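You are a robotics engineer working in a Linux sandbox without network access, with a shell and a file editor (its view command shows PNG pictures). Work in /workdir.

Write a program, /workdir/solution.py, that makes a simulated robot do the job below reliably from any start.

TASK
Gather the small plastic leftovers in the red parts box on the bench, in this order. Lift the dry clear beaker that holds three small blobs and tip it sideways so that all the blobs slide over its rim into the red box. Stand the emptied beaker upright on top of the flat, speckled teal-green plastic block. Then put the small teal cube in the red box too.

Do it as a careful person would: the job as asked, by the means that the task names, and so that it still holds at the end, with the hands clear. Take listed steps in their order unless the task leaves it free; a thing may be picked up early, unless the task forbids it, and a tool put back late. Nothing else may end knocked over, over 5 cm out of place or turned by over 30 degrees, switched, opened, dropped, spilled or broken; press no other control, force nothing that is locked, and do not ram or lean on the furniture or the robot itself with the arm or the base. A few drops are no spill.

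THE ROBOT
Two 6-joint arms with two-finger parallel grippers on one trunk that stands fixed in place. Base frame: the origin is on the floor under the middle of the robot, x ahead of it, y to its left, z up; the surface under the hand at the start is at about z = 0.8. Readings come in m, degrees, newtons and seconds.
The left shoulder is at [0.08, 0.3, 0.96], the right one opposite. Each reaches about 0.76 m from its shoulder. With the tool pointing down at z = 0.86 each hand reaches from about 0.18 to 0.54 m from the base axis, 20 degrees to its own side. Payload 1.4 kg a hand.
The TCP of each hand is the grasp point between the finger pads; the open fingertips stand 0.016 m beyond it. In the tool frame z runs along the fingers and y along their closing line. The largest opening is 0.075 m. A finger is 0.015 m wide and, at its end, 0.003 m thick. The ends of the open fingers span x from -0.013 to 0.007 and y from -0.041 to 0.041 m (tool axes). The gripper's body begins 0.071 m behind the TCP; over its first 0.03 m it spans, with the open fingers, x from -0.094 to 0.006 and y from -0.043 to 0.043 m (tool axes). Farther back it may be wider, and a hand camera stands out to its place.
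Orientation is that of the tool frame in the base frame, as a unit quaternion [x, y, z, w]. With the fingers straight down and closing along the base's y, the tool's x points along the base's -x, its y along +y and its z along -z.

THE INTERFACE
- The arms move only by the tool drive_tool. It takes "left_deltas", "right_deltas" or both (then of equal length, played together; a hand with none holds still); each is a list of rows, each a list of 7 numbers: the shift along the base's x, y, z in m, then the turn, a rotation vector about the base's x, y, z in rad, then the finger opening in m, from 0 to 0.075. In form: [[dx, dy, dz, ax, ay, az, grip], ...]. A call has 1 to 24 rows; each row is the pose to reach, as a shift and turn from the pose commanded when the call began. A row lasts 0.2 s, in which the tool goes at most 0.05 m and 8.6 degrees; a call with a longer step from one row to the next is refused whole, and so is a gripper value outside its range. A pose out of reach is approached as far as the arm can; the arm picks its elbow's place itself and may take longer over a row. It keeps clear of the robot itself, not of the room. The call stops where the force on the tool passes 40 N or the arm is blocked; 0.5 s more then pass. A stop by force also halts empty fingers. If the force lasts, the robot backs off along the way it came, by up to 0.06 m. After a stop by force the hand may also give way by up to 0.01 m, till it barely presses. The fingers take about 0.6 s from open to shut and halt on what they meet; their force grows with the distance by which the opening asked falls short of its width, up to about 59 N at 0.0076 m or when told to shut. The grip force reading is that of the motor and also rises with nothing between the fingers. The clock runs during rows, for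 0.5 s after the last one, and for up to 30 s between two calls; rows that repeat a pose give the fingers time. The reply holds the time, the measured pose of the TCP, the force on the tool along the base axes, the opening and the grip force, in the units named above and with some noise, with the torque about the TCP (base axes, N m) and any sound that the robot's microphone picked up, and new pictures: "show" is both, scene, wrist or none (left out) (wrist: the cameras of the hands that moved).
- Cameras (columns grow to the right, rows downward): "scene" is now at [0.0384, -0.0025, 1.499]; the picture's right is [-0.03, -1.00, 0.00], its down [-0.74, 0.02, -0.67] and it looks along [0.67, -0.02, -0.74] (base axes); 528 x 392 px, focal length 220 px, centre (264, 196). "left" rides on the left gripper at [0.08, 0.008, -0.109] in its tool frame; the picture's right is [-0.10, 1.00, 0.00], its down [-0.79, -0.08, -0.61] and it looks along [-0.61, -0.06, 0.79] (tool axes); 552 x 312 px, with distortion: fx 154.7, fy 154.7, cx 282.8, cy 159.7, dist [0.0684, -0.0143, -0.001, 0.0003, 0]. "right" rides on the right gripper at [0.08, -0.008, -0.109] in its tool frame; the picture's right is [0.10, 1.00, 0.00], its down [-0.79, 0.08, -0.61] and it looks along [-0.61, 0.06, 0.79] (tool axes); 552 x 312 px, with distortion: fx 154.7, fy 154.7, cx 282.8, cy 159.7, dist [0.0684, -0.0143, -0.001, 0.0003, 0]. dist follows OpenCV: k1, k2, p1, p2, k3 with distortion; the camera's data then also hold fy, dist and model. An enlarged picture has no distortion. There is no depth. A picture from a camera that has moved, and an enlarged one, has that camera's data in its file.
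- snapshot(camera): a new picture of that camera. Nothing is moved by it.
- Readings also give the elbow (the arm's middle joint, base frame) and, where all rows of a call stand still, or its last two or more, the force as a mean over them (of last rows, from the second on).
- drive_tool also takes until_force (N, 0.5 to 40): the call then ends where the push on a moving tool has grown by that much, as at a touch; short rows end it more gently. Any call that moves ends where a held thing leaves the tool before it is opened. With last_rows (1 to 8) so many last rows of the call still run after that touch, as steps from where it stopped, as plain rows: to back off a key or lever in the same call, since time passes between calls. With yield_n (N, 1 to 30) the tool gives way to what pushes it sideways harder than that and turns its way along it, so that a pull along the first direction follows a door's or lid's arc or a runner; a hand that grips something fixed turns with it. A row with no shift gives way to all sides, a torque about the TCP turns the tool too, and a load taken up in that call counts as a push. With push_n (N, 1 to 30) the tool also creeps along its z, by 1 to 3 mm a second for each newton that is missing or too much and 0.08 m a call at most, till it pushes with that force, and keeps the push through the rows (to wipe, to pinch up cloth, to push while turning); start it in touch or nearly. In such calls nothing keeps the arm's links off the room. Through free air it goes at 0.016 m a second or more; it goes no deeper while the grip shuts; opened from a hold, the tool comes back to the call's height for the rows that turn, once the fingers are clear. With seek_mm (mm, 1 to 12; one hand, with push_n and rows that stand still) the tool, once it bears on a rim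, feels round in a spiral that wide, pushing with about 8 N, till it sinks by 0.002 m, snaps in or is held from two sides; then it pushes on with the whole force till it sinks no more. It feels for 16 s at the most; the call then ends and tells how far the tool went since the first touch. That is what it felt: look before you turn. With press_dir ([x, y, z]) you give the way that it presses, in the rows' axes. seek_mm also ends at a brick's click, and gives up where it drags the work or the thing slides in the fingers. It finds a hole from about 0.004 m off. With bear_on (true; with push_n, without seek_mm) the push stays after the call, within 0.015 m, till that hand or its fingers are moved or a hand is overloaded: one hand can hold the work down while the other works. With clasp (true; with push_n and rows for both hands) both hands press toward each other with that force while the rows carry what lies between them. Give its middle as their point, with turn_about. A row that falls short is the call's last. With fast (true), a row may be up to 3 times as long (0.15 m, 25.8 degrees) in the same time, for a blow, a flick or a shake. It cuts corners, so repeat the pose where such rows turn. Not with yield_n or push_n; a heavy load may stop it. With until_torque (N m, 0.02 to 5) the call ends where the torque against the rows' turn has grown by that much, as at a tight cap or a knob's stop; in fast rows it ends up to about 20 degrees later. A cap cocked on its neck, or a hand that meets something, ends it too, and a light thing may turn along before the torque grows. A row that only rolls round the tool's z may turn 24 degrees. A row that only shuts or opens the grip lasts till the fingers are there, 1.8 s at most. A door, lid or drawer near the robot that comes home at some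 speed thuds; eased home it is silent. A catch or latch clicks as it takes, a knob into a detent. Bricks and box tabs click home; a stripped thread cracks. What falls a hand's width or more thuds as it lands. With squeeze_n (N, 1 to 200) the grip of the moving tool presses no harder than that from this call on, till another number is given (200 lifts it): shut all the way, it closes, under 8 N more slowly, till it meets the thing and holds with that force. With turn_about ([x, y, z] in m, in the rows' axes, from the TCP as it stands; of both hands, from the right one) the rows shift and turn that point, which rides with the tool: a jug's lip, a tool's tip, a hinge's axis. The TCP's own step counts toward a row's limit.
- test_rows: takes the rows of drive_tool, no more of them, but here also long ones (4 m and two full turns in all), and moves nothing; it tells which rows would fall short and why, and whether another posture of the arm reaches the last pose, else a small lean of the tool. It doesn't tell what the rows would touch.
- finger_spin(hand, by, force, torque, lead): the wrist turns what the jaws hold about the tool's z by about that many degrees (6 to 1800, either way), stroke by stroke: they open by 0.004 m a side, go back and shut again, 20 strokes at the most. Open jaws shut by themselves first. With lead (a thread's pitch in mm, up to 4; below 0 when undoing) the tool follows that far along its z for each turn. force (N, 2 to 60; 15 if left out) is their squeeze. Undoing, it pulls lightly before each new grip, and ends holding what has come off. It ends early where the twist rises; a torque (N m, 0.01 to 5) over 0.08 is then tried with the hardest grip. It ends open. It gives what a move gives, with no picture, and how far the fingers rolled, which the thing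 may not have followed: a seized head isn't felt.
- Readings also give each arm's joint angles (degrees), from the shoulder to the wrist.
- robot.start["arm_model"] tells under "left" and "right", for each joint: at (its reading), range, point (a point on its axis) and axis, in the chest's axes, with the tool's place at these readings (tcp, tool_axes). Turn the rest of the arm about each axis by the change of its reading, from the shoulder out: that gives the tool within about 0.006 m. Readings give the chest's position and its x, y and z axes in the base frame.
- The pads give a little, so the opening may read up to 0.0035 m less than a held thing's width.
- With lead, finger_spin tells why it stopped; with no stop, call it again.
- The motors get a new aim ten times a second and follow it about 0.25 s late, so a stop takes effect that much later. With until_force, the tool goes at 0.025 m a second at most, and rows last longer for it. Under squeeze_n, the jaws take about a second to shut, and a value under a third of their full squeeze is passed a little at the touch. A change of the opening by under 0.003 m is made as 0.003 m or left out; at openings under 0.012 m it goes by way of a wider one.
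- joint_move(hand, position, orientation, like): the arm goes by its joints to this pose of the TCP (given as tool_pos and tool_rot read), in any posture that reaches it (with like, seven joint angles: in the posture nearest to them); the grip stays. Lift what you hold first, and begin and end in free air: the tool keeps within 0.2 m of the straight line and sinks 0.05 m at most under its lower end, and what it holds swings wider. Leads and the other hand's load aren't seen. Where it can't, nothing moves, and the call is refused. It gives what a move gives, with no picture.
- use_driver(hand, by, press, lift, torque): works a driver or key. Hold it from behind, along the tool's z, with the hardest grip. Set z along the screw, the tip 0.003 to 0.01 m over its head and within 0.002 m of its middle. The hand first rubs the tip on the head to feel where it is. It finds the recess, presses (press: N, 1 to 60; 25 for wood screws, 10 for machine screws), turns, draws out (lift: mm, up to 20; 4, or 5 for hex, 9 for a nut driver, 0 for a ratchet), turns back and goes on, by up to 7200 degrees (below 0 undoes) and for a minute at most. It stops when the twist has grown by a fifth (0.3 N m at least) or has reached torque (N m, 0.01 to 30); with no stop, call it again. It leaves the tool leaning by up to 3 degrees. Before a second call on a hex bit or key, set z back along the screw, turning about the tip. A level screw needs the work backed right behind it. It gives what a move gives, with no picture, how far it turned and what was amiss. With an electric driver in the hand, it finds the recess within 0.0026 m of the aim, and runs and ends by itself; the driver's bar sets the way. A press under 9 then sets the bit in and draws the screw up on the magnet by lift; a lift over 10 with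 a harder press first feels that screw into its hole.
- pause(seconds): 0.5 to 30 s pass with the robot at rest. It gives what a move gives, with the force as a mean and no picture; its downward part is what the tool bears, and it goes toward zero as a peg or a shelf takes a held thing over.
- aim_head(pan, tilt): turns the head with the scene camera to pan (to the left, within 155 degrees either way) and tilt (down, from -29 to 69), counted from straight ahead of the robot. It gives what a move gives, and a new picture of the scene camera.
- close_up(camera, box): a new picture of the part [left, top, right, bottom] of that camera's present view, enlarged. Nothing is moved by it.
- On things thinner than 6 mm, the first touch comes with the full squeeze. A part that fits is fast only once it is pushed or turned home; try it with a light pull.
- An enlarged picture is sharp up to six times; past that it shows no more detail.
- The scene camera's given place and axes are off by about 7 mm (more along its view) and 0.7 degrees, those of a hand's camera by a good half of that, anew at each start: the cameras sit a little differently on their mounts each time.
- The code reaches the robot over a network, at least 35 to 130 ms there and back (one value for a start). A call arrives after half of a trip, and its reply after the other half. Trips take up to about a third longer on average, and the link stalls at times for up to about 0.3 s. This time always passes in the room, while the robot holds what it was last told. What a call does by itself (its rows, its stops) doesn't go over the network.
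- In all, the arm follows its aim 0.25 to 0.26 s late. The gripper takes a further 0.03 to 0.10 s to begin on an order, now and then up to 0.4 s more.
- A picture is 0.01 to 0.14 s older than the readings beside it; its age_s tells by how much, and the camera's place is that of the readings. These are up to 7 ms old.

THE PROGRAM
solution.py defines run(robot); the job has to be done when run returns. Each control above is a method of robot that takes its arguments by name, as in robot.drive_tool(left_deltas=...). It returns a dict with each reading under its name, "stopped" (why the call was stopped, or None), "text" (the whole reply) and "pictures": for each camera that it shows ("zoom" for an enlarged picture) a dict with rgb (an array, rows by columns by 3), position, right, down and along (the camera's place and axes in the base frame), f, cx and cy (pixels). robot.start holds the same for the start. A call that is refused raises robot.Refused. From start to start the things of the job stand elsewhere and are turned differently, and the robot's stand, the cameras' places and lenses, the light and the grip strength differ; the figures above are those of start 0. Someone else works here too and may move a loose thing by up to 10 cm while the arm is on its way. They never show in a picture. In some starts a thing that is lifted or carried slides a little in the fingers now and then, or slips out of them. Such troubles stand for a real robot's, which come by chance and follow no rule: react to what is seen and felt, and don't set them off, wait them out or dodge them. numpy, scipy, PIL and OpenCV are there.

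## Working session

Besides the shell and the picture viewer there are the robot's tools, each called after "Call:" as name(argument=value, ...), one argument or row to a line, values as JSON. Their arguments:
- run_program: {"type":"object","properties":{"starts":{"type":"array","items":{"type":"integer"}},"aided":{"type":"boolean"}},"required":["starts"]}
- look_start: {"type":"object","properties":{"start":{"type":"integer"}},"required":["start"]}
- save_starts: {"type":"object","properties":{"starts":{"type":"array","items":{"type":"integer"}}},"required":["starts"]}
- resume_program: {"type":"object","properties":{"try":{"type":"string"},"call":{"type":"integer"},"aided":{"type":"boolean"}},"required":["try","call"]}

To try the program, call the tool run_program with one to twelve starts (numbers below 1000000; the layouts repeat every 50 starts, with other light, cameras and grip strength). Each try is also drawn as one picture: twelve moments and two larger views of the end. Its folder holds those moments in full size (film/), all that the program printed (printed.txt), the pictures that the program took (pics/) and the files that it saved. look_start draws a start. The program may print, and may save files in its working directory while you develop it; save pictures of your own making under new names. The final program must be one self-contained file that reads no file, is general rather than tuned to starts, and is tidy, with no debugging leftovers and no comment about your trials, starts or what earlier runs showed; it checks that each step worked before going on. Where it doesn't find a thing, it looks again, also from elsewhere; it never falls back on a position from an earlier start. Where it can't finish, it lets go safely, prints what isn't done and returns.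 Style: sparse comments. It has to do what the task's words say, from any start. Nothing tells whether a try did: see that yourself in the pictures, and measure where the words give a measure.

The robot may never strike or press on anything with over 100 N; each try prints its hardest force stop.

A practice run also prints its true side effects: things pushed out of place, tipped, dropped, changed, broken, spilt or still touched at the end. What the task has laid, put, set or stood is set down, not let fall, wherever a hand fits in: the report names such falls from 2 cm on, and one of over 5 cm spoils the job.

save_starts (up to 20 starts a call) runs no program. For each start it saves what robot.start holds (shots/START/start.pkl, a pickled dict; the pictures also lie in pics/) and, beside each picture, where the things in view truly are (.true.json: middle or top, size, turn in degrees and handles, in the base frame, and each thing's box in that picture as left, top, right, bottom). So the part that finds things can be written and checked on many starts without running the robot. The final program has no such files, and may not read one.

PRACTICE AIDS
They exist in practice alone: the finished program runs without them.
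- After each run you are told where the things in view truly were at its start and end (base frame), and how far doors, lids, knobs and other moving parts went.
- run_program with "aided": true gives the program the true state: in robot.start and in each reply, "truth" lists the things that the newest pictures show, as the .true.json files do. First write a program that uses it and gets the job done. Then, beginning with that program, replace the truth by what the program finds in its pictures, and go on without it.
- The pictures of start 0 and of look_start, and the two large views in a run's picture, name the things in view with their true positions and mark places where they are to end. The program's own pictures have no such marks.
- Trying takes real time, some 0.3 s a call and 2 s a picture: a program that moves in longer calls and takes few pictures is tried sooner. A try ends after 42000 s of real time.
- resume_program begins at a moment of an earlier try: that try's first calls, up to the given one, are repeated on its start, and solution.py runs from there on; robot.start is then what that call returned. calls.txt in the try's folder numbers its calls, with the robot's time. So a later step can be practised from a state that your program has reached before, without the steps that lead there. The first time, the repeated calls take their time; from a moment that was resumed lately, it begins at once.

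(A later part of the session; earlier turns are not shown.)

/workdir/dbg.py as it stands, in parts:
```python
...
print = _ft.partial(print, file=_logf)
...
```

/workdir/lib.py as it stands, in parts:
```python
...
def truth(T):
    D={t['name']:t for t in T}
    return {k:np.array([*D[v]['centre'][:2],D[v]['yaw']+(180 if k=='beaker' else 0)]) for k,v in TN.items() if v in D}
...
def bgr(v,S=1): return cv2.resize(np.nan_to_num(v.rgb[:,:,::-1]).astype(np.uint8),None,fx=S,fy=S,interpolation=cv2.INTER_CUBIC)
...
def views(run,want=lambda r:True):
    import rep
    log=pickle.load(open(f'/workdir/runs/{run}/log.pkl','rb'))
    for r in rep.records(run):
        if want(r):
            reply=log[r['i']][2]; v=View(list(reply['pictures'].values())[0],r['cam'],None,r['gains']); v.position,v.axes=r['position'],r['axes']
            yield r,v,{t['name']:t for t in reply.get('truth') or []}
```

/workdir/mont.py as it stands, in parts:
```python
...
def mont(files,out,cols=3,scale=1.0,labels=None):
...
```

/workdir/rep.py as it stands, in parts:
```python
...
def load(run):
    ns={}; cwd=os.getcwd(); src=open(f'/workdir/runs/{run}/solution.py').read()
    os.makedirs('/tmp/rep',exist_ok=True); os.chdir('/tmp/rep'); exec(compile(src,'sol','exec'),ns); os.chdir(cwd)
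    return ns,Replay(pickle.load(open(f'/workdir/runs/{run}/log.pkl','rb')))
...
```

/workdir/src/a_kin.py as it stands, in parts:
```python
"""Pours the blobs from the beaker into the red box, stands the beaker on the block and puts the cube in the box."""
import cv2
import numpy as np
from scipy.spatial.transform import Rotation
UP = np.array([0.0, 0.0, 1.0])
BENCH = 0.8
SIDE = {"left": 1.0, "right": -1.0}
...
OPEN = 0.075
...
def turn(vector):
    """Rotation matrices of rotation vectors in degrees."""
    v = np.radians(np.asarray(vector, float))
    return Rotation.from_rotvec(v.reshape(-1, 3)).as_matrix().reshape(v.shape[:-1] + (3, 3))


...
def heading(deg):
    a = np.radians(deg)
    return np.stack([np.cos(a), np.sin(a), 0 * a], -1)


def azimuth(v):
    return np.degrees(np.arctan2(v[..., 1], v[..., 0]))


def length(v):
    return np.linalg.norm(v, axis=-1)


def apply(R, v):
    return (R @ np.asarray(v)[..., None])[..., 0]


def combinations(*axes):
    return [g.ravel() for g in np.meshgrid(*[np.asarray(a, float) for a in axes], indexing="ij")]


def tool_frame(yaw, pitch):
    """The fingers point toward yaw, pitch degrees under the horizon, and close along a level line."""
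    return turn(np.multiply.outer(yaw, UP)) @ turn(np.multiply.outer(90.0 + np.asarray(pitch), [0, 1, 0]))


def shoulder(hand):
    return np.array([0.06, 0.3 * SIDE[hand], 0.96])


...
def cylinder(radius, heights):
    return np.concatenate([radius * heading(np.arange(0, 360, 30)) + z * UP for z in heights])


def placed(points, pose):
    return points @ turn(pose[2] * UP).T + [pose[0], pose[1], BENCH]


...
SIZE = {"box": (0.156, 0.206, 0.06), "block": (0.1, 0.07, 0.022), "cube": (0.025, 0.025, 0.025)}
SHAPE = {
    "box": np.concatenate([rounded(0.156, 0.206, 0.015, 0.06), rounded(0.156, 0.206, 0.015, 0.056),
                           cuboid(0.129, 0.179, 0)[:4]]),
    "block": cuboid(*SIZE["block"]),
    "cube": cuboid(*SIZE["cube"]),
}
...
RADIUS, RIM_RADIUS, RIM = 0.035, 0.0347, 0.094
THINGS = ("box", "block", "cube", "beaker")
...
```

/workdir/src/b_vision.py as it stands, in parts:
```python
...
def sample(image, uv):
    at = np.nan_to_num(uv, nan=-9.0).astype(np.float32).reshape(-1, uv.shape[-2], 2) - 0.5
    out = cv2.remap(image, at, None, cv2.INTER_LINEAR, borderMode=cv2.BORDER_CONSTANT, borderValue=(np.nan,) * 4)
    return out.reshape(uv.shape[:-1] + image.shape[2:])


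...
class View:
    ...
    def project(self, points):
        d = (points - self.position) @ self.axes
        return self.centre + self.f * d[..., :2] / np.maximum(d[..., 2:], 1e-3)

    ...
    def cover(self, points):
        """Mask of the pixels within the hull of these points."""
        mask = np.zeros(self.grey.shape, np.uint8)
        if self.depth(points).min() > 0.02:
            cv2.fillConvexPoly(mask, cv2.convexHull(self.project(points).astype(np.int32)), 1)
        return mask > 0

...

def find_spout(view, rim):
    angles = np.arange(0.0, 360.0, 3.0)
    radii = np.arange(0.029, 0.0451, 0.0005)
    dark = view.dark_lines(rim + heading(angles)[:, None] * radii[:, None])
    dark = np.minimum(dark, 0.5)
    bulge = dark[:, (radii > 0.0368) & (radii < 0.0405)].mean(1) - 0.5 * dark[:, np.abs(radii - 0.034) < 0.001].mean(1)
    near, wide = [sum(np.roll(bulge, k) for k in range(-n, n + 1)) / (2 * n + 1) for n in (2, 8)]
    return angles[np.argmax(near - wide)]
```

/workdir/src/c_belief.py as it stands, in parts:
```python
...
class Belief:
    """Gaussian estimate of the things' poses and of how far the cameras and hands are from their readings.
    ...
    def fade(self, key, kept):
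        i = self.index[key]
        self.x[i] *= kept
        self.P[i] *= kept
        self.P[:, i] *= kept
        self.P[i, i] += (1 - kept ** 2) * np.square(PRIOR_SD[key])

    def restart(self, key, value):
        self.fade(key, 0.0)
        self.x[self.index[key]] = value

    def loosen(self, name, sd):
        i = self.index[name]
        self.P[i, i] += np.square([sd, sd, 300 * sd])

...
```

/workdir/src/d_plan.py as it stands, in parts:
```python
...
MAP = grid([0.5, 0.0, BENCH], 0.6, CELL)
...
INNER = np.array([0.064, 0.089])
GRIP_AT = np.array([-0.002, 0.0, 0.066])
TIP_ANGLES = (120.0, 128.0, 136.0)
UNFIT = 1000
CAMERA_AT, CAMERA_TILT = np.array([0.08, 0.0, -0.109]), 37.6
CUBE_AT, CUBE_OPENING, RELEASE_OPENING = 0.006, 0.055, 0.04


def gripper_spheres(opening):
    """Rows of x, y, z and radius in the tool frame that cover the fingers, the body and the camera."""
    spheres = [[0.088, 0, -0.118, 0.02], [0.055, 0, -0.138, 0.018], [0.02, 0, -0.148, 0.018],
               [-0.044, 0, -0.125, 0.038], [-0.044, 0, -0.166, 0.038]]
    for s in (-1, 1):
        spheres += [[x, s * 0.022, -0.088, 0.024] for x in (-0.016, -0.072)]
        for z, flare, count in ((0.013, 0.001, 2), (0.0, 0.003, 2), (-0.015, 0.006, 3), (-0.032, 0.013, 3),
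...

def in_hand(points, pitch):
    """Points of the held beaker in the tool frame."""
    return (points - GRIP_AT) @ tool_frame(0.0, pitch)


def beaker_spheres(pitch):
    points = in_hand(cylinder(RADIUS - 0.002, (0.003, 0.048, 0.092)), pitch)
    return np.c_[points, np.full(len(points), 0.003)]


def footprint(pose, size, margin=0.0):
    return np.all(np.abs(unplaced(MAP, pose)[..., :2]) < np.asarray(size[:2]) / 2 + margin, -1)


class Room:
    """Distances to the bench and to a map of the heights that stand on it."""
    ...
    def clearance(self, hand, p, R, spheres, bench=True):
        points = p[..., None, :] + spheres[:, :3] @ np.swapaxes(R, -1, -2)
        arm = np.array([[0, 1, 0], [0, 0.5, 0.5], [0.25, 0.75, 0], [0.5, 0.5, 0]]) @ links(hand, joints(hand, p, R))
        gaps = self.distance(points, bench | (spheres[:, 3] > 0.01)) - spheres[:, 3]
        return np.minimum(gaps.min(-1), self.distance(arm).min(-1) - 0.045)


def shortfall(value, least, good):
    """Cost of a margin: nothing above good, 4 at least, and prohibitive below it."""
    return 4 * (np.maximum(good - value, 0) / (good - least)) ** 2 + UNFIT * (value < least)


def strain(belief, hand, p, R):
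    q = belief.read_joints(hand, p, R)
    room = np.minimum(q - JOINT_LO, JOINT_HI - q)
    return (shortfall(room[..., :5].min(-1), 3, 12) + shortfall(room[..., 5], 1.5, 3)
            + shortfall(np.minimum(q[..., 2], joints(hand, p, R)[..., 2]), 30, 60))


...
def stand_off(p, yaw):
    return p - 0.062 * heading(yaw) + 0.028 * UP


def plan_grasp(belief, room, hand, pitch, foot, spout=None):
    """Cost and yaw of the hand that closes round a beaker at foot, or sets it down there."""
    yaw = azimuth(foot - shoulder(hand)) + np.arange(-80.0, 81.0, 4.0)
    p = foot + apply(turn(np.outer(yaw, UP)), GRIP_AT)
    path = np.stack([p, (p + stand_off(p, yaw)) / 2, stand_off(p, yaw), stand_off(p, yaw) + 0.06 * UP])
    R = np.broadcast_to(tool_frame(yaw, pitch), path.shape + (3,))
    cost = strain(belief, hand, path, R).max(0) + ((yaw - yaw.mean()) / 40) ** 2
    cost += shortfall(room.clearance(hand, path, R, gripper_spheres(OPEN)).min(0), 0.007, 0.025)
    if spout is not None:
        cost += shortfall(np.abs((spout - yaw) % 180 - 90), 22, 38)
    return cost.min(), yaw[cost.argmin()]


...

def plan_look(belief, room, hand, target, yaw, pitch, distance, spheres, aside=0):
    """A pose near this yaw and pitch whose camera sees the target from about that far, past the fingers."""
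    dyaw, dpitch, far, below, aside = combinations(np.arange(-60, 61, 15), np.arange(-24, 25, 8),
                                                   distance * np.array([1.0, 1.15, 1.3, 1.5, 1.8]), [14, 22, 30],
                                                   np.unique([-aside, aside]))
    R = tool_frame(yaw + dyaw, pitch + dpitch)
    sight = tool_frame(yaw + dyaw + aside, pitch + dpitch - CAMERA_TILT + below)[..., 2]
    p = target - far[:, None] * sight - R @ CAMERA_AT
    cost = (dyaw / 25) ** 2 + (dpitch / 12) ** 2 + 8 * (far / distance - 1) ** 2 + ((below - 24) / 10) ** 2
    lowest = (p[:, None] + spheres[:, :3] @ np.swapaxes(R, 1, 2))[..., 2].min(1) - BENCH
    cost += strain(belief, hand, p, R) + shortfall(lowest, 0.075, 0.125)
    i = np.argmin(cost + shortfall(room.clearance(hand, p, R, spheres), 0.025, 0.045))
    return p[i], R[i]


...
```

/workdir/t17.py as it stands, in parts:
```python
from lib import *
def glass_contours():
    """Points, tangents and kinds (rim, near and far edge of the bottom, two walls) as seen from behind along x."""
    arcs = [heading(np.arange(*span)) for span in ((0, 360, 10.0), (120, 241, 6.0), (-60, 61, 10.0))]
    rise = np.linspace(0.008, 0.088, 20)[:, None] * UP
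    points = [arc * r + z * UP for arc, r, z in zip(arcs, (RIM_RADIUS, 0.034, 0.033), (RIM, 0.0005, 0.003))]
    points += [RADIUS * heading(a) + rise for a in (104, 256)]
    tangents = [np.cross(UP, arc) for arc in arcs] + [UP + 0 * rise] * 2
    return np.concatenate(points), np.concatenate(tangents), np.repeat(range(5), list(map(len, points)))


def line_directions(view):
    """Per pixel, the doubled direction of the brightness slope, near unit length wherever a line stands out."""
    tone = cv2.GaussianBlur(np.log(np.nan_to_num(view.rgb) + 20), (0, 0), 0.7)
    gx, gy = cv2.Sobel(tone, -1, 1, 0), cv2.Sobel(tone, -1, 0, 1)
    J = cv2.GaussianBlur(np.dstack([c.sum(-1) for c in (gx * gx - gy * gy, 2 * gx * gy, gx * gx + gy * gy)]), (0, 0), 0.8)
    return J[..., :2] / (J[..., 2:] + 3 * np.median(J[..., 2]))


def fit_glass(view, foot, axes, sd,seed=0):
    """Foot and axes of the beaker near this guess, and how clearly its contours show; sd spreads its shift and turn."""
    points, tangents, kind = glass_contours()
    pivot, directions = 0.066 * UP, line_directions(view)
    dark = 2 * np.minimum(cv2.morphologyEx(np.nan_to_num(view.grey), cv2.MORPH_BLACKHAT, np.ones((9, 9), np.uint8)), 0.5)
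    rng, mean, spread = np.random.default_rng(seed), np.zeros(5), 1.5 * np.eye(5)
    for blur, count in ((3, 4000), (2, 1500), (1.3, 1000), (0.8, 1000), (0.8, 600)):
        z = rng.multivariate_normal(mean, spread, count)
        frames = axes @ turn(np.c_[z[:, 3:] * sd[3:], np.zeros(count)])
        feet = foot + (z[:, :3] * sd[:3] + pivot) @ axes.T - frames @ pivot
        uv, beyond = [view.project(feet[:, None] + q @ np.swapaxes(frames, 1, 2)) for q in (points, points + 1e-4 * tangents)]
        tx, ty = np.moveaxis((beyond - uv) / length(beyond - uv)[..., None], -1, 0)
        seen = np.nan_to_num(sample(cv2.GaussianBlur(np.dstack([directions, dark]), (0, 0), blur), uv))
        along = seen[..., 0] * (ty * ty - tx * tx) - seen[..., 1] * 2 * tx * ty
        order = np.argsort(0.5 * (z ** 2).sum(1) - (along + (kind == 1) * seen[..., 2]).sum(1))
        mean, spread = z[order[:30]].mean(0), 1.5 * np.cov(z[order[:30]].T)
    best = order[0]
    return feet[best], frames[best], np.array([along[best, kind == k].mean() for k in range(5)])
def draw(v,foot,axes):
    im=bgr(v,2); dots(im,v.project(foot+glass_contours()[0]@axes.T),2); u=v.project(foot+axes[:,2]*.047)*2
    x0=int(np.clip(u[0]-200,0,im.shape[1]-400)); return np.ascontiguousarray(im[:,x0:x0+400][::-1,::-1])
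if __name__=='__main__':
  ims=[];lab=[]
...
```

View /workdir/v/a.png

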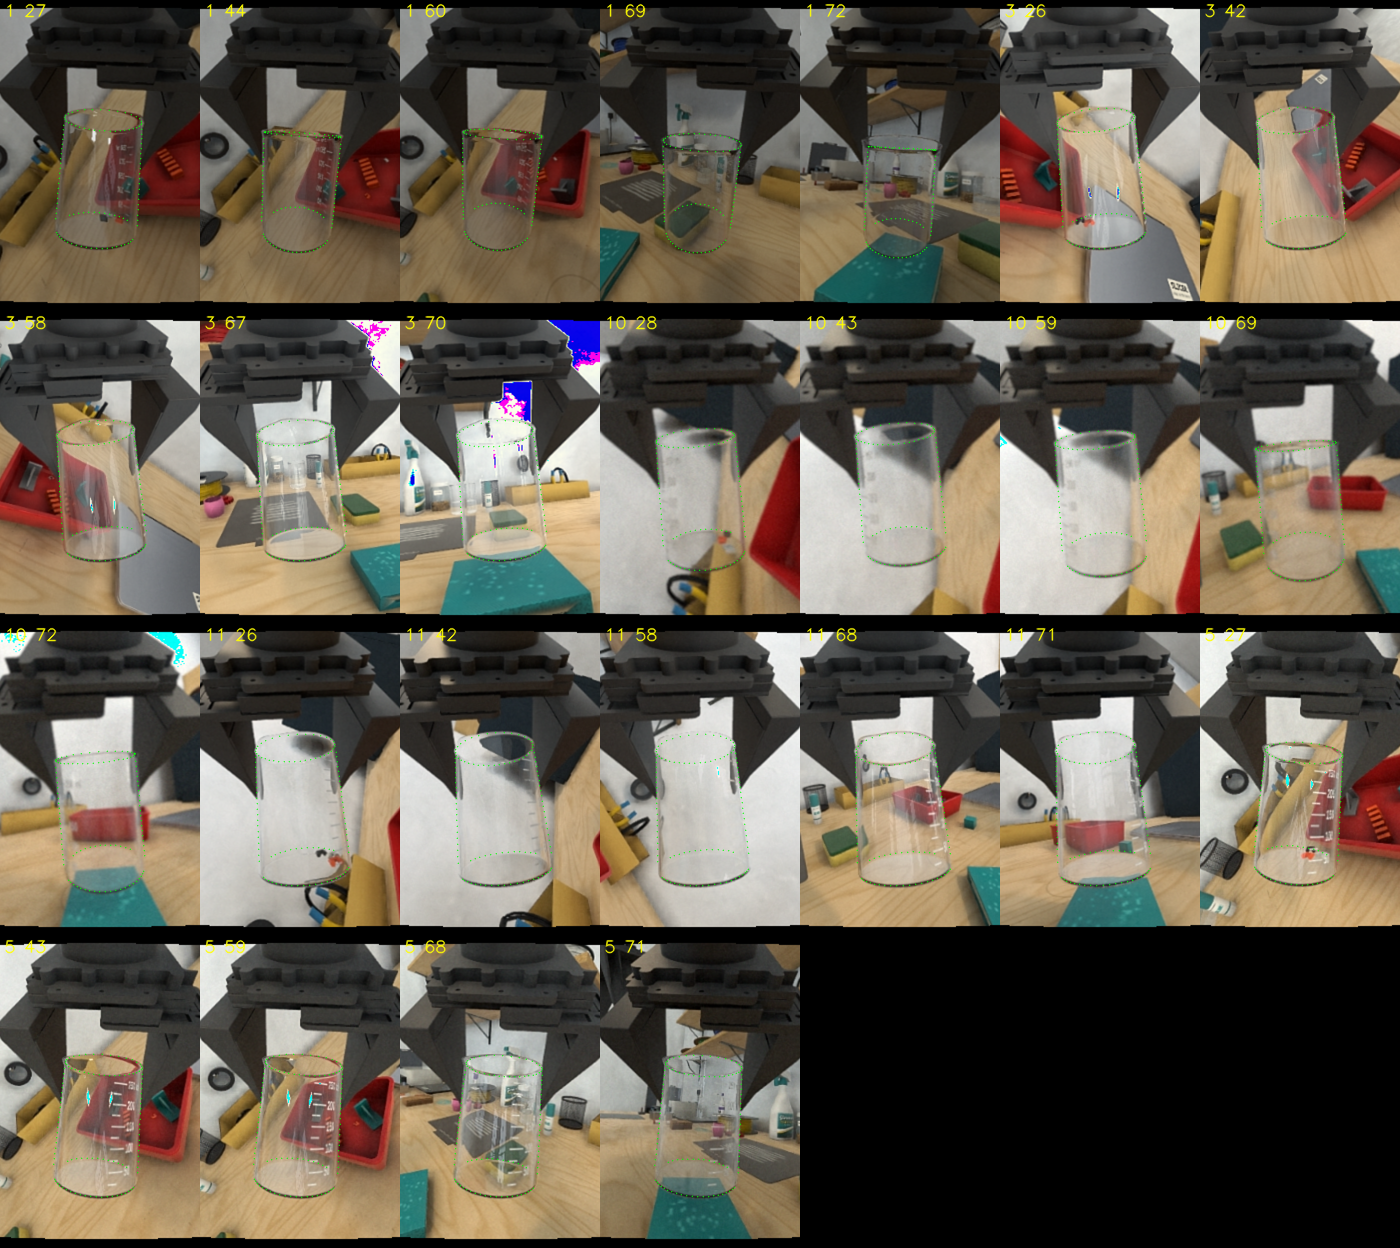

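```bash
cd /workdir && export OMP_NUM_THREADS=1 OPENBLAS_NUM_THREADS=1; sed -i 's/points += \[RADIUS \* heading(a) + rise for a in (104, 256)\]/points += [0.0345 * heading(a) + rise for a in (104, 256)]/' t17.py; cat > t18.py <<'E'
from t17 import *
for run in '011_start1,011_start3,011_start10,011_start11,011_start5'.split(','):
    log=pickle.load(open(f'runs/{run}/log.pkl','rb'))
    for r,v,T in views(run,lambda r:r['held'] is None and r['kind']=='close_up' and r['cam']!='scene' and r['i']<30):
        p,R=r['tool']; axes=turn(azimuth(R[:,2])*UP); foot=np.r_[r['things']['beaker'][:2],BENCH+r['base']]; B=T['lab beaker']
        f,a,s=fit_glass(v,foot,axes,np.array([.004,.003,.003,1.,1.5]))
        for n,k,q in log[r['i']:r['i']+8]:
            if 'squeeze_n' in k: C=[t for t in q['truth'] if t['name']=='lab beaker'][0]
        print(run,'shift',np.round((f+a[:,2]*.06-foot-.06*UP)@axes*1e3,1),'moved at grasp',np.round((np.array(C['centre'])-B['centre'])@axes*1e3,1))
    at,pitch=GRIP_AT,None
    for r,v,T in views(run,lambda r:r['held']=='beaker' and r['kind']=='look' and r['i']<100):
        pitch=r['pitch'] if pitch is None else pitch
        p,R=r['tool']; axes=R@tool_frame(0.,pitch).T; foot=p-axes@at; out=[]
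        for seed in (1,2,0):
            f,a,s=fit_glass(v,foot,axes,np.array([.005,.001,.007,.7,7.]),seed); out.append(round(np.degrees(np.arccos(a[2,2])),1).item())
        at=(p-f)@a*[1,0,1]; pitch=-np.degrees(np.arcsin(R[:,2]@a[:,2])); B=T['lab beaker']
        print('  ',r['i'],np.round(at*1e3,1),round(pitch-r['pitch'],1),np.round(s.mean(),2),'tilt',out,B['tilt'])
E
python t18.py; grep -h settled runs/011_start{1,3,10,11,5}/log.txt | head -0; for s in 1 3 10 11 5; do grep settled runs/011_start$s/log.txt | sed -n 3p; done
```

```text
011_start1 shift [3.3 0.5 1. ] moved at grasp [ 0.3 -2.2  1. ]
   27 [-4.1 -0.  63.8] 2.1 0.68 tilt [55.7, 55.8, 55.7] 56
   44 [-9.3  0.  75.9] 15.9 0.69 tilt [46.2, 46.2, 45.9] 45
   60 [-8.4 -0.  75.8] 19.6 0.66 tilt [43.5, 43.6, 43.7] 44
   69 [-6.9  0.  83. ] 23.6 0.64 tilt [5.8, 5.7, 5.8] 6
   72 [-7.7  0.  84. ] 19.6 0.57 tilt [19.3, 19.2, 19.1] 20
011_start3 shift [0.1 1.7 3.4] moved at grasp [ 0.3 -1.   1. ]
   26 [-1.7  0.  65. ] 0.3 0.62 tilt [57.4, 57.3, 57.2] 57
   42 [-1.4  0.  66.4] -2.8 0.63 tilt [59.8, 59.7, 59.8] 58
   58 [-2.1  0.  65.1] -1.7 0.7 tilt [58.6, 58.6, 58.6] 57
   67 [-2.5  0.  65.5] -2.2 0.71 tilt [20.1, 20.0, 20.1] 18
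   70 [-3.3  0.  65.8] -2.9 0.65 tilt [3.2, 3.1, 3.2] 1
011_start10 shift [3.2 1.8 3.4] moved at grasp [-0.3  1.   1. ]
   28 [-4.6 -0.  66. ] 2.5 0.52 tilt [57.1, 57.2, 57.2] 58
   43 [-3.8 -0.  62.3] 2.0 0.55 tilt [57.7, 57.7, 57.7] 59
   59 [-1.6 -0.  68.1] 3.0 0.48 tilt [57.8, 57.8, 57.7] 58
   69 [-3.2  0.  71.8] 7.0 0.5 tilt [10.6, 10.5, 10.3] 10
   72 [-2.1 -0.  71.1] 7.9 0.51 tilt [8.1, 8.4, 8.0] 8
011_start11 shift [ 0.7 -0.4  2.3] moved at grasp [0. 0. 0.]
   26 [-0.7  0.  63.7] 1.3 0.55 tilt [58.4, 58.4, 58.4] 58
   42 [-1.1 -0.  64.1] -2.8 0.62 tilt [56.9, 57.0, 56.9] 58
   58 [-0.6  0.  64.1] 0.4 0.53 tilt [56.9, 56.7, 56.7] 57
   68 [-0.3  0.  65. ] -2.3 0.62 tilt [25.0, 24.9, 24.8] 23
   71 [ 0.4  0.  63.9] -1.2 0.58 tilt [1.2, 1.2, 1.2] 1
011_start5 shift [0.8 2.3 2.4] moved at grasp [-0.3 -0.9  1. ]
   27 [-4.1  0.  67.4] -1.1 0.69 tilt [58.1, 58.1, 58.3] 58
   43 [-4.6 -0.  67.5] -1.1 0.68 tilt [58.5, 58.5, 58.4] 58
   59 [-5.  -0.  67.5] -2.0 0.69 tilt [58.7, 58.8, 58.9] 58
   68 [-5.8  0.  69. ] -1.9 0.63 tilt [19.1, 19.1, 19.0] 18
   71 [-5.7 -0.  69. ] -2.0 0.62 tilt [2.3, 2.3, 2.3] 1
  settled [ 0.2  0.3 -0.3] side -0.0 [-0.1 -0.1 -0.2]
  settled [ 1.4 -0.3  2.2] side 0.1 [ 0.1 -0.3 -0.2]
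  settled [0.4 0.4 0.1] side 0.5 [-0.   0.   0.1]
  settled [ 1.3 -0.7  1.8] side -0.1 [-0.2 -0.2  0.1]
  settled [-0.1 -0.6  0.7] side -0.6 [ 0.2 -0.3 -0. ]
```

```bash
cd /workdir && export OMP_NUM_THREADS=1 OPENBLAS_NUM_THREADS=1; cat > t19.py <<'E'
from t17 import *
import re
def spots(view):
    tone=(46*np.log(np.clip(np.nan_to_num(view.rgb),1,255))).astype(np.uint8)
    return (cv2.medianBlur(tone,int(0.02*view.f)|1).astype(np.float32)-cv2.medianBlur(tone,int(0.16*view.f)|1))/46
ims=[];lab=[]
for run in '011_start1,011_start3,011_start10,011_start11,011_start5'.split(','):
    ways=[float(w) for w in re.findall(r"  pour .*float64\(([-\d.]+)\)\)",open(f'runs/{run}/log.txt').read())]
    at,pitch=GRIP_AT,None; V=[]
    for r,v,T in views(run,lambda r:r['held']=='beaker' and r['cam']!='scene' and r['i']<68):
        pitch=r['pitch'] if pitch is None else pitch
        p,R=r['tool']; axes=R@tool_frame(0.,pitch).T; foot=p-axes@at
        f,a,s=fit_glass(v,foot,axes,np.array([.005,.001,.007,.7,7.]))
        at=(p-f)@a*[1,0,1]; pitch=-np.degrees(np.arcsin(R[:,2]@a[:,2]))
        if r['kind']=='close_up': V.append((v,f,a))
    out=[]
    for k in range(0,len(V)-1,2):
        v,f,a=V[k]; way=ways[min(k//4,len(ways)-1)]
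        arc=heading(way+np.arange(-40,41,10.)); pts=np.concatenate([r*arc+z*UP for r in (0.016,0.029) for z in (0.005,0.011)])
        m=v.cover(f+pts@a.T); A,B=spots(v),spots(V[k+1][0])
        S=np.minimum(length(A),length(B))*((A*B).sum(-1)>0.5*length(A)*length(B))
        E=cv2.erode(S,cv2.getStructuringElement(cv2.MORPH_ELLIPSE,(int(0.025*v.f)|1,)*2))*m
        n,l,st,_=cv2.connectedComponentsWithStats((E>0.15).astype(np.uint8))
        out.append([round(float(E[l==j].max()),2) for j in range(1,n)] or round(float(E.max()),2))
        ys,xs=np.where(m); y0,x0=max(int(ys.mean())-45,0),max(int(xs.mean())-60,0); c=lambda im:np.ascontiguousarray(im[y0:y0+90,x0:x0+120][::-1,::-1])
        im=bgr(v); cv2.drawContours(im,cv2.findContours(m.astype(np.uint8),0,1)[0],-1,(0,255,0),1)
        if k<6: ims.append(np.concatenate([c(im),c(bgr(V[k+1][0])),cv2.cvtColor(c(np.clip(S*255,0,255).astype(np.uint8)),cv2.COLOR_GRAY2BGR)],1)); lab.append(run[9:])
    print(run,ways,out)
mont(ims,'v/a.png',3,1.4,lab)
E
python t19.py
```

```text
011_start1 [-40.0, -40.0, -40.0] [[0.65, 0.46, 0.26], [0.33, 0.17], 0.0, [0.28], [0.17], [0.19]]
011_start3 [50.0, -40.0, 40.0] [[0.73, 0.15], [0.15, 0.24, 0.19], 0.1, 0.1, [0.18, 0.43], [0.18, 0.17, 0.18]]
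011_start10 [-90.0, -100.0, -100.0, -100.0] [[0.2, 1.13], 0.14, 0.06, 0.1, 0.05, 0.04]
011_start11 [-100.0, -100.0, 100.0] [[1.32, 1.02], 0.1, 0.08, 0.13, 0.0, 0.02]
011_start5 [-50.0, -40.0, -40.0] [[0.36, 0.23, 0.31, 0.18], [0.36], 0.13, [0.19], [0.22, 0.19], [0.28]]
```

View /workdir/v/a.png

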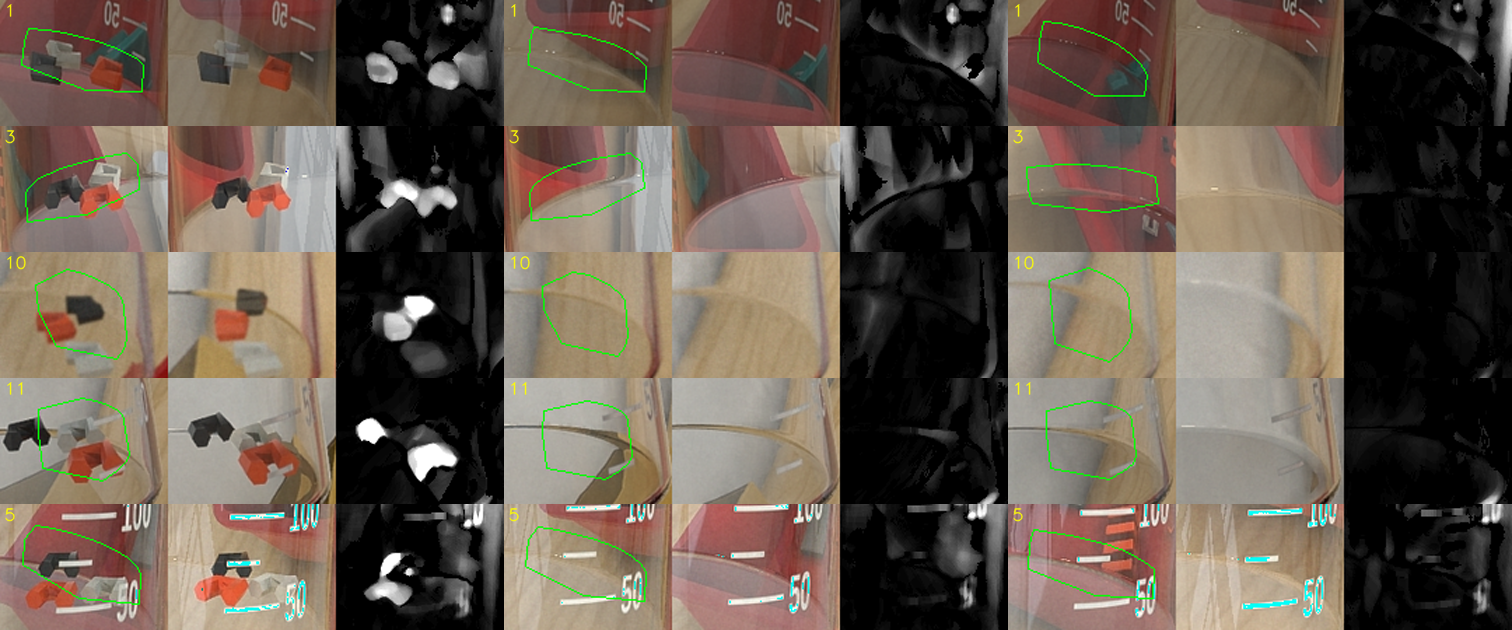

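```bash
cd /workdir && export OMP_NUM_THREADS=1 OPENBLAS_NUM_THREADS=1; python - <<'E'
s=open('t19.py').read()
s=s.replace("S=np.minimum(length(A),length(B))*((A*B).sum(-1)>0.5*length(A)*length(B))","S=np.minimum(length(A),length(B))*((A*B).sum(-1)>0)*(length(v.chroma-V[k+1][0].chroma)<0.05)")
s=s.replace("for r in (0.016,0.029) for z in (0.005,0.011)","for r in (0.012,0.029) for z in (0.004,0.011)").replace("int(0.025*v.f)","int(0.02*v.f)").replace("np.arange(-40,41,10.)","np.arange(-50,51,10.)")
open('t19.py','w').write(s)
E
python t19.py
```

```text
011_start1 [-40.0, -40.0, -40.0] [[0.69, 0.5, 0.3], 0.08, 0.0, 0.0, 0.0, 0.0]
011_start3 [50.0, -40.0, 40.0] [[0.19, 0.19, 0.72, 0.83], [0.15, 0.21], 0.12, 0.11, [0.4, 0.17], [0.16]]
011_start10 [-90.0, -100.0, -100.0, -100.0] [[0.3, 0.78, 0.69], 0.14, 0.07, 0.1, 0.07, 0.05]
011_start11 [-100.0, -100.0, 100.0] [[0.16, 1.35, 1.0, 0.26, 1.0], 0.13, 0.09, 0.1, 0.03, 0.03]
011_start5 [-50.0, -40.0, -40.0] [[0.36, 0.59], [0.15, 0.17], [0.18, 0.22], [0.16, 0.18], [0.19], [0.24]]
```

View /workdir/v/a.png

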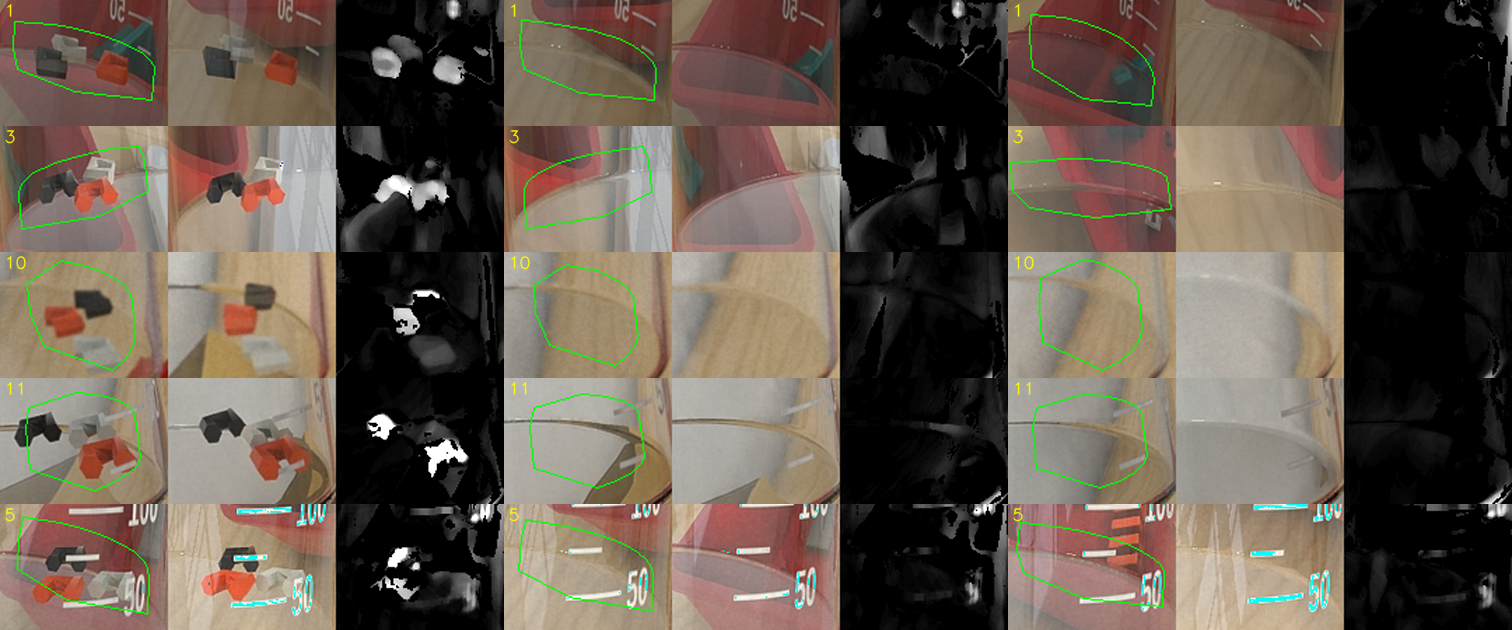

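```bash
cd /workdir && cp -r src src_v2 && python - <<'E'
import re
def sub(path, old, new, n=1):
    s=open(path).read(); assert s.count(old)>=1,(path,old[:60]); open(path,'w').write(s.replace(old,new) if n==0 else s.replace(old,new,n))
def between(path,a,b,new):
    s=open(path).read(); i=s.index(a); j=s.index(b,i) if b else len(s); open(path,'w').write(s[:i]+new+s[j:])

sub('src/a_kin.py','import cv2\n','from collections import namedtuple\n\nimport cv2\n')

between('src/b_vision.py','def spots(view):','def find_spout','''def spots(view):
    """How much each pixel's colour differs from what lies round it."""
    tone = (46 * np.log(np.clip(np.nan_to_num(view.rgb), 1, 255))).astype(np.uint8)
    near, wide = [cv2.medianBlur(tone, int(size * view.f) | 1) / 46 for size in (0.02, 0.16)]
    return (near - wide).astype(np.float32)


def lasting_spot(first, second, points):
    """Strength of the clearest spot among these points that two views show alike against different backgrounds."""
    a, b = spots(first), spots(second)
    alike = ((a * b).sum(-1) > 0) & (length(first.chroma - second.chroma) < 0.05)
    disc = cv2.getStructuringElement(cv2.MORPH_ELLIPSE, (int(0.02 * second.f) | 1,) * 2)
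    return (cv2.erode(np.minimum(length(a), length(b)) * alike, disc) * second.cover(points)).max()


''')
open('src/b_vision.py','a').write('''

def glass_contours():
    """Points, tangents and kinds (rim, near and far edge of the bottom, two walls) of a beaker seen along x."""
    arcs = [heading(np.arange(*span)) for span in ((0, 360, 10.0), (120, 241, 6.0), (-60, 61, 10.0))]
    rise = np.linspace(0.008, 0.088, 20)[:, None] * UP
    points = [arc * r + z * UP for arc, r, z in zip(arcs, (RIM_RADIUS, 0.034, 0.033), (RIM, 0.0005, 0.003))]
    points += [0.0345 * heading(a) + rise for a in (104, 256)]
    tangents = [np.cross(UP, arc) for arc in arcs] + [UP + 0 * rise] * 2
    return np.concatenate(points), np.concatenate(tangents), np.repeat(range(5), list(map(len, points)))


def line_maps(view):
    """Per pixel: the doubled direction across a line, near unit length where one stands out, and its darkness."""
    tone = cv2.GaussianBlur(np.log(np.nan_to_num(view.rgb) + 20), (0, 0), 0.7)
    gx, gy = cv2.Sobel(tone, -1, 1, 0), cv2.Sobel(tone, -1, 0, 1)
    J = np.dstack([c.sum(-1) for c in (gx * gx - gy * gy, 2 * gx * gy, gx * gx + gy * gy)])
    J = cv2.GaussianBlur(J, (0, 0), 0.8)
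    dark = cv2.morphologyEx(np.nan_to_num(view.grey), cv2.MORPH_BLACKHAT, np.ones((9, 9), np.uint8))
    return np.dstack([J[..., :2] / (J[..., 2:] + 3 * np.median(J[..., 2]) + 1e-9), np.minimum(2 * dark, 1)])


def fit_glass(view, foot, axes, shift_sd, turn_sd):
    """Foot and axes of the beaker near this guess, and how clearly its contours show there."""
    points, tangents, kind = glass_contours()
    maps, pivot = line_maps(view), 0.066 * UP
    rng, mean, spread = np.random.default_rng(0), np.zeros(5), 1.5 * np.eye(5)
    for blur, count in ((3, 4000), (2, 1500), (1.3, 1000), (0.8, 1000), (0.8, 600)):
        z = rng.multivariate_normal(mean, spread, count)
        frames = axes @ turn(np.c_[z[:, 3:] * turn_sd, np.zeros(count)])
        feet = foot + (z[:, :3] * shift_sd + pivot) @ axes.T - frames @ pivot
        uv, beyond = [view.project(feet[:, None] + q @ np.swapaxes(frames, 1, 2))
                      for q in (points, points + 1e-4 * tangents)]
        tx, ty = np.moveaxis((beyond - uv) / (length(beyond - uv)[..., None] + 1e-12), -1, 0)
        seen = np.nan_to_num(sample(cv2.GaussianBlur(maps, (0, 0), blur), uv))
        along = seen[..., 0] * (ty * ty - tx * tx) - seen[..., 1] * 2 * tx * ty
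        best = np.argsort(0.5 * (z ** 2).sum(1) - (along + (kind == 1) * seen[..., 2]).sum(1))[:30]
        mean, spread = z[best].mean(0), 1.5 * np.cov(z[best].T)
    return feet[best[0]], frames[best[0]], along[best[0]].mean()
''')

sub('src/c_belief.py','''    def loosen(self''','''    def doubt_hands(self):
        for hand in SIDE:
            self.fade(hand + " local", 0.0)
            self.fade(hand + " joints", 0.8)

    def loosen(self''')

P='src/d_plan.py'
sub(P,'''GRIP_AT = np.array([-0.002, 0.0, 0.066])
TIP_ANGLES = (120.0, 128.0, 136.0)
''','')
sub(P,'''RELEASE_OPENING = 0.006, 0.055, 0.04
''','''RELEASE_OPENING = 0.006, 0.055, 0.04

# The TCP's place and the fingers' downward slope in the beaker's frame, whose x is where the fingers point.
Hold = namedtuple("Hold", "at pitch")
HOLDS = [Hold(np.array([-0.002, 0.0, height]), pitch)
         for pitch, height in ((20, 0.076), (23, 0.071), (26, 0.066), (32, 0.062), (38, 0.062), (46, 0.062))]
# The beaker's lip stays at a point while it tips by angle toward way, which is counted from the fingers' yaw.
Pour = namedtuple("Pour", "lip yaw way angle")
''')
between(P,'def in_hand','def footprint','''def beaker_spheres(hold):
    points = (cylinder(RADIUS - 0.002, (0.003, 0.048, 0.092)) - hold.at) @ tool_frame(0.0, hold.pitch)
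    return np.c_[points, np.full(len(points), 0.003)]


def has_slid(before, after):
    return length(after.at - before.at) > 0.006 or abs(after.pitch - before.pitch) > 5


''')
sub(P,'[..., 2]), 30, 60))','[..., 2]), 27, 60))')
between(P,'def plan_grasp','def plan_look','''def upright(foot, yaw, hold, lean=0.0):
    """Tool pose that holds the beaker standing at foot, or leaning ahead on the edge of its bottom."""
    lift = np.multiply.outer(RADIUS * np.abs(np.sin(np.radians(lean))), UP)
    return foot + lift + apply(tool_frame(yaw, lean - 90), hold.at), tool_frame(yaw, hold.pitch + lean)


def plan_grasp(belief, room, hand, hold, foot, spout=None, leans=(0,)):
    """Cost, yaw and lean of the hand that closes round a beaker at foot, or sets it down there."""
    dyaw, lean = combinations(np.arange(-80, 81, 4), leans)
    yaw = azimuth(foot - shoulder(hand)) + dyaw
    p, R = upright(foot, yaw, hold, lean)
    path = np.stack([p, (p + stand_off(p, yaw)) / 2, stand_off(p, yaw), stand_off(p, yaw) + 0.06 * UP])
    R = np.broadcast_to(R, path.shape + (3,))
    cost = strain(belief, hand, path, R).max(0) + (dyaw / 40) ** 2 + (lean / 2.5) ** 2
    cost += shortfall(room.clearance(hand, path, R, gripper_spheres(OPEN)).min(0), 0.007, 0.025)
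    if spout is not None:
        cost += shortfall(np.abs((spout - yaw) % 180 - 90), 22, 38)
    return cost.min(), yaw[cost.argmin()], lean[cost.argmin()]


def tipped(pour, hold, angle):
    """Tool pose at this stage of the pour; while the beaker is nearer upright, it is higher and farther back."""
    angle = np.asarray(angle, float)[..., None]
    beaker = turn(np.multiply.outer(pour.yaw, UP)) @ turn(angle * heading(pour.way + 90))
    lip = pour.lip + np.maximum(88 - angle, 0) / 33 * (0.045 * UP - 0.02 * heading(pour.yaw))
    return lip + apply(beaker, hold.at - RADIUS * heading(pour.way) - RIM * UP), beaker @ tool_frame(0.0, hold.pitch)


def passage(hold, way):
    """How far the gripper keeps from the line along which the blobs leave the rim and fall."""
    spheres = gripper_spheres(2 * RADIUS)
    points = hold.at + spheres[:, :3] @ tool_frame(0.0, hold.pitch).T
    beyond = points[:, 2] - RIM
    inward = 0.028 + 10 * np.maximum(beyond, 0) ** 2 - heading(way) @ points.T
    gaps = np.sqrt((heading(way + 90) @ points.T) ** 2 + np.maximum(inward, 0) ** 2 + np.minimum(beyond, 0) ** 2)
    return (gaps - spheres[:, 3]).min(-1)


def plan_pour(belief, room, hand, hold):
    """Cost and course of a pour that lands well inside the box and passes clear of the lower finger."""
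    box, ways = belief["box"], np.arange(-100.0, 101.0, 10.0)
    x, y, yaw, way, z, angle = combinations(
        np.linspace(-0.048, 0.048, 7), np.linspace(-0.072, 0.072, 9),
        azimuth(np.append(box[:2], 0) - shoulder(hand)) + np.arange(-100, 101, 10), ways,
        np.arange(0.09, 0.16, 0.016), (120, 130))
    flight = 0.055 * heading(yaw + way - box[2])[:, :2]
    margin = (INNER - np.maximum(np.abs(np.c_[x, y]), np.abs(np.c_[x, y] + flight))).min(1)
    cost = shortfall(margin, 0.012, 0.045) + ((z - 0.085) / 0.04) ** 2 + (130 - angle) / 4
    cost += np.interp(way, ways, np.minimum(shortfall(passage(hold, ways), 0.008, 0.02), 60))
    pour = Pour(placed(np.c_[x, y, z], box), yaw, way, angle)
    spheres = np.r_[gripper_spheres(OPEN), beaker_spheres(hold)]

    def crowding(p, R):
        return shortfall(room.clearance(hand, p, R, spheres), 0.012, 0.028)

    def effort(p, R):
        return strain(belief, hand, p, R)

    for price, stages, count in ((effort, (130,), 250000), (effort, (35, 62, 88), 12000), (crowding, (88, 130), 2500)):
        keep = np.argsort(cost)[:min(count, max(1, np.sum(cost < UNFIT)))]
        pour = Pour(*[part[keep] for part in pour])
        cost = cost[keep] + np.max([price(*tipped(pour, hold, np.minimum(a, pour.angle))) for a in stages], 0)
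    return cost.min(), Pour(*[part[cost.argmin()] for part in pour])


''')
sub(P,'''1.5, 1.8]), [14, 22, 30],
                                                   np.unique([-aside, aside]))''','''1.5, 1.8]),
                                                   [14, 22, 29, 35], np.unique([-aside, aside]))''')
sub(P,'''    sight = tool_frame(yaw + dyaw + aside, pitch + dpitch - CAMERA_TILT + below)[..., 2]
''','''    slope = pitch + dpitch - CAMERA_TILT + below
    sight = tool_frame(yaw + dyaw + aside, slope)[..., 2]
''')
sub(P,'''shortfall(lowest, 0.075, 0.125)
''','''shortfall(lowest, 0.075, 0.125) + (np.maximum(38 - slope, 0) / 4) ** 2
''')
E
export OMP_NUM_THREADS=1 OPENBLAS_NUM_THREADS=1
cat > t7.py <<'E'
from lib import *
def heights(T,th,without=()):
    H=np.zeros(MAP.shape[:2],np.float32)
    for t in th:
        if t['name']=='sponge': H[footprint([*t['centre'][:2],0],(0.1,0.07))]=0.035
        if t['name']=='laptop': H[footprint([*t['centre'][:2],0],(0.22,0.31))]=0.035
    for n in SHAPE:
        if n not in without: H[footprint(T[n],SIZE[n])]=SIZE[n][2]
    H[footprint(T['box'],2*INNER)]=0.038
    return H
if __name__=='__main__':
  for H in HOLDS: print(H.pitch,np.round(passage(H,np.arange(0,101,10.))*1000))
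  for s in map(int,sys.argv[1:]) if sys.argv[1:] else range(40):
    th=json.load(open(f'shots/{s}/pics/000_scene.true.json'))['things']; T=truth(th); b=Belief()
    for n in THINGS: b.restart(n,T[n])
    room=Room(heights(T,th)); t0=time.time(); out=[]
    for h in SIDE:
        best=None
        for H in HOLDS:
            g=plan_grasp(b,room,h,H,np.r_[T['beaker'][:2],BENCH],T['beaker'][2]); pl=plan_grasp(b,room,h,H,np.r_[T['block'][:2],BENCH+.022])
            c=2*g[0]+pl[0]+300*(H.at[2]-.062)
            if c>=1000 or best and c>best[0]: continue
            po=plan_pour(b,room,h,H); c+=po[0]
            if best is None or c<best[0]: best=(c,H.pitch,g,pl,po)
        if best is None: out.append(h[0]+' none'); continue
        c,pitch,g,pl,po=best
        out.append(f"{h[0]} {c:.0f} p{pitch:.0f} g{g[0]:.0f} pl{pl[0]:.0f} po{po[0]:.0f} z{po[1].lip[2]-.8:.3f} w{po[1].way:.0f} a{po[1].angle:.0f}")
    print(s,' | '.join(out),round(time.time()-t0,1))
E
python t7.py 0 1 10 11 28 31 32 33 36
```

```text
20 [37. 33. 28. 24. 19. 14. 10.  4. -3.  0. -0.]
23 [39. 35. 31. 26. 21. 16. 10.  3. -2. -2. -1.]
26 [40. 36. 31. 26. 21. 16. 10.  5.  3. -2. -1.]
32 [40. 36. 31. 27. 22. 17. 12.  6. -1. -3.  1.]
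38 [40. 36. 31. 27. 22. 16.  9.  2. -1.  1. -0.]
46 [40. 35. 30. 25. 19. 12.  4. -3.  2.  0. -1.]
0 l 5 p32 g0 pl0 po5 z0.138 w50 a120 | r 1 p32 g0 pl0 po1 z0.122 w40 a130 4.6
1 l 72 p32 g0 pl0 po72 z0.154 w-100 a120 | r 2 p32 g0 pl0 po2 z0.122 w-40 a130 3.9
10 l 17 p23 g1 pl0 po13 z0.122 w60 a120 | r none 1.4
11 l 13 p26 g1 pl0 po11 z0.122 w-60 a120 | r 15 p38 g2 pl0 po11 z0.138 w50 a120 3.6
28 l 86 p20 g5 pl0 po72 z0.154 w100 a120 | r 7 p26 g2 pl0 po2 z0.122 w40 a130 1.8
31 l 24 p20 g2 pl0 po17 z0.106 w-60 a120 | r 13 p26 g1 pl3 po7 z0.122 w50 a120 2.6
32 l 3091 p20 g2 pl0 po3082 z0.154 w-100 a120 | r 11 p26 g1 pl0 po9 z0.122 w50 a120 4.0
33 l 72 p26 g1 pl0 po69 z0.138 w-100 a120 | r 12 p23 g2 pl0 po4 z0.106 w40 a130 2.8
36 l 3725 p23 g2 pl0 po3718 z0.122 w-70 a130 | r 10 p26 g1 pl0 po8 z0.106 w-50 a120 3.3
```

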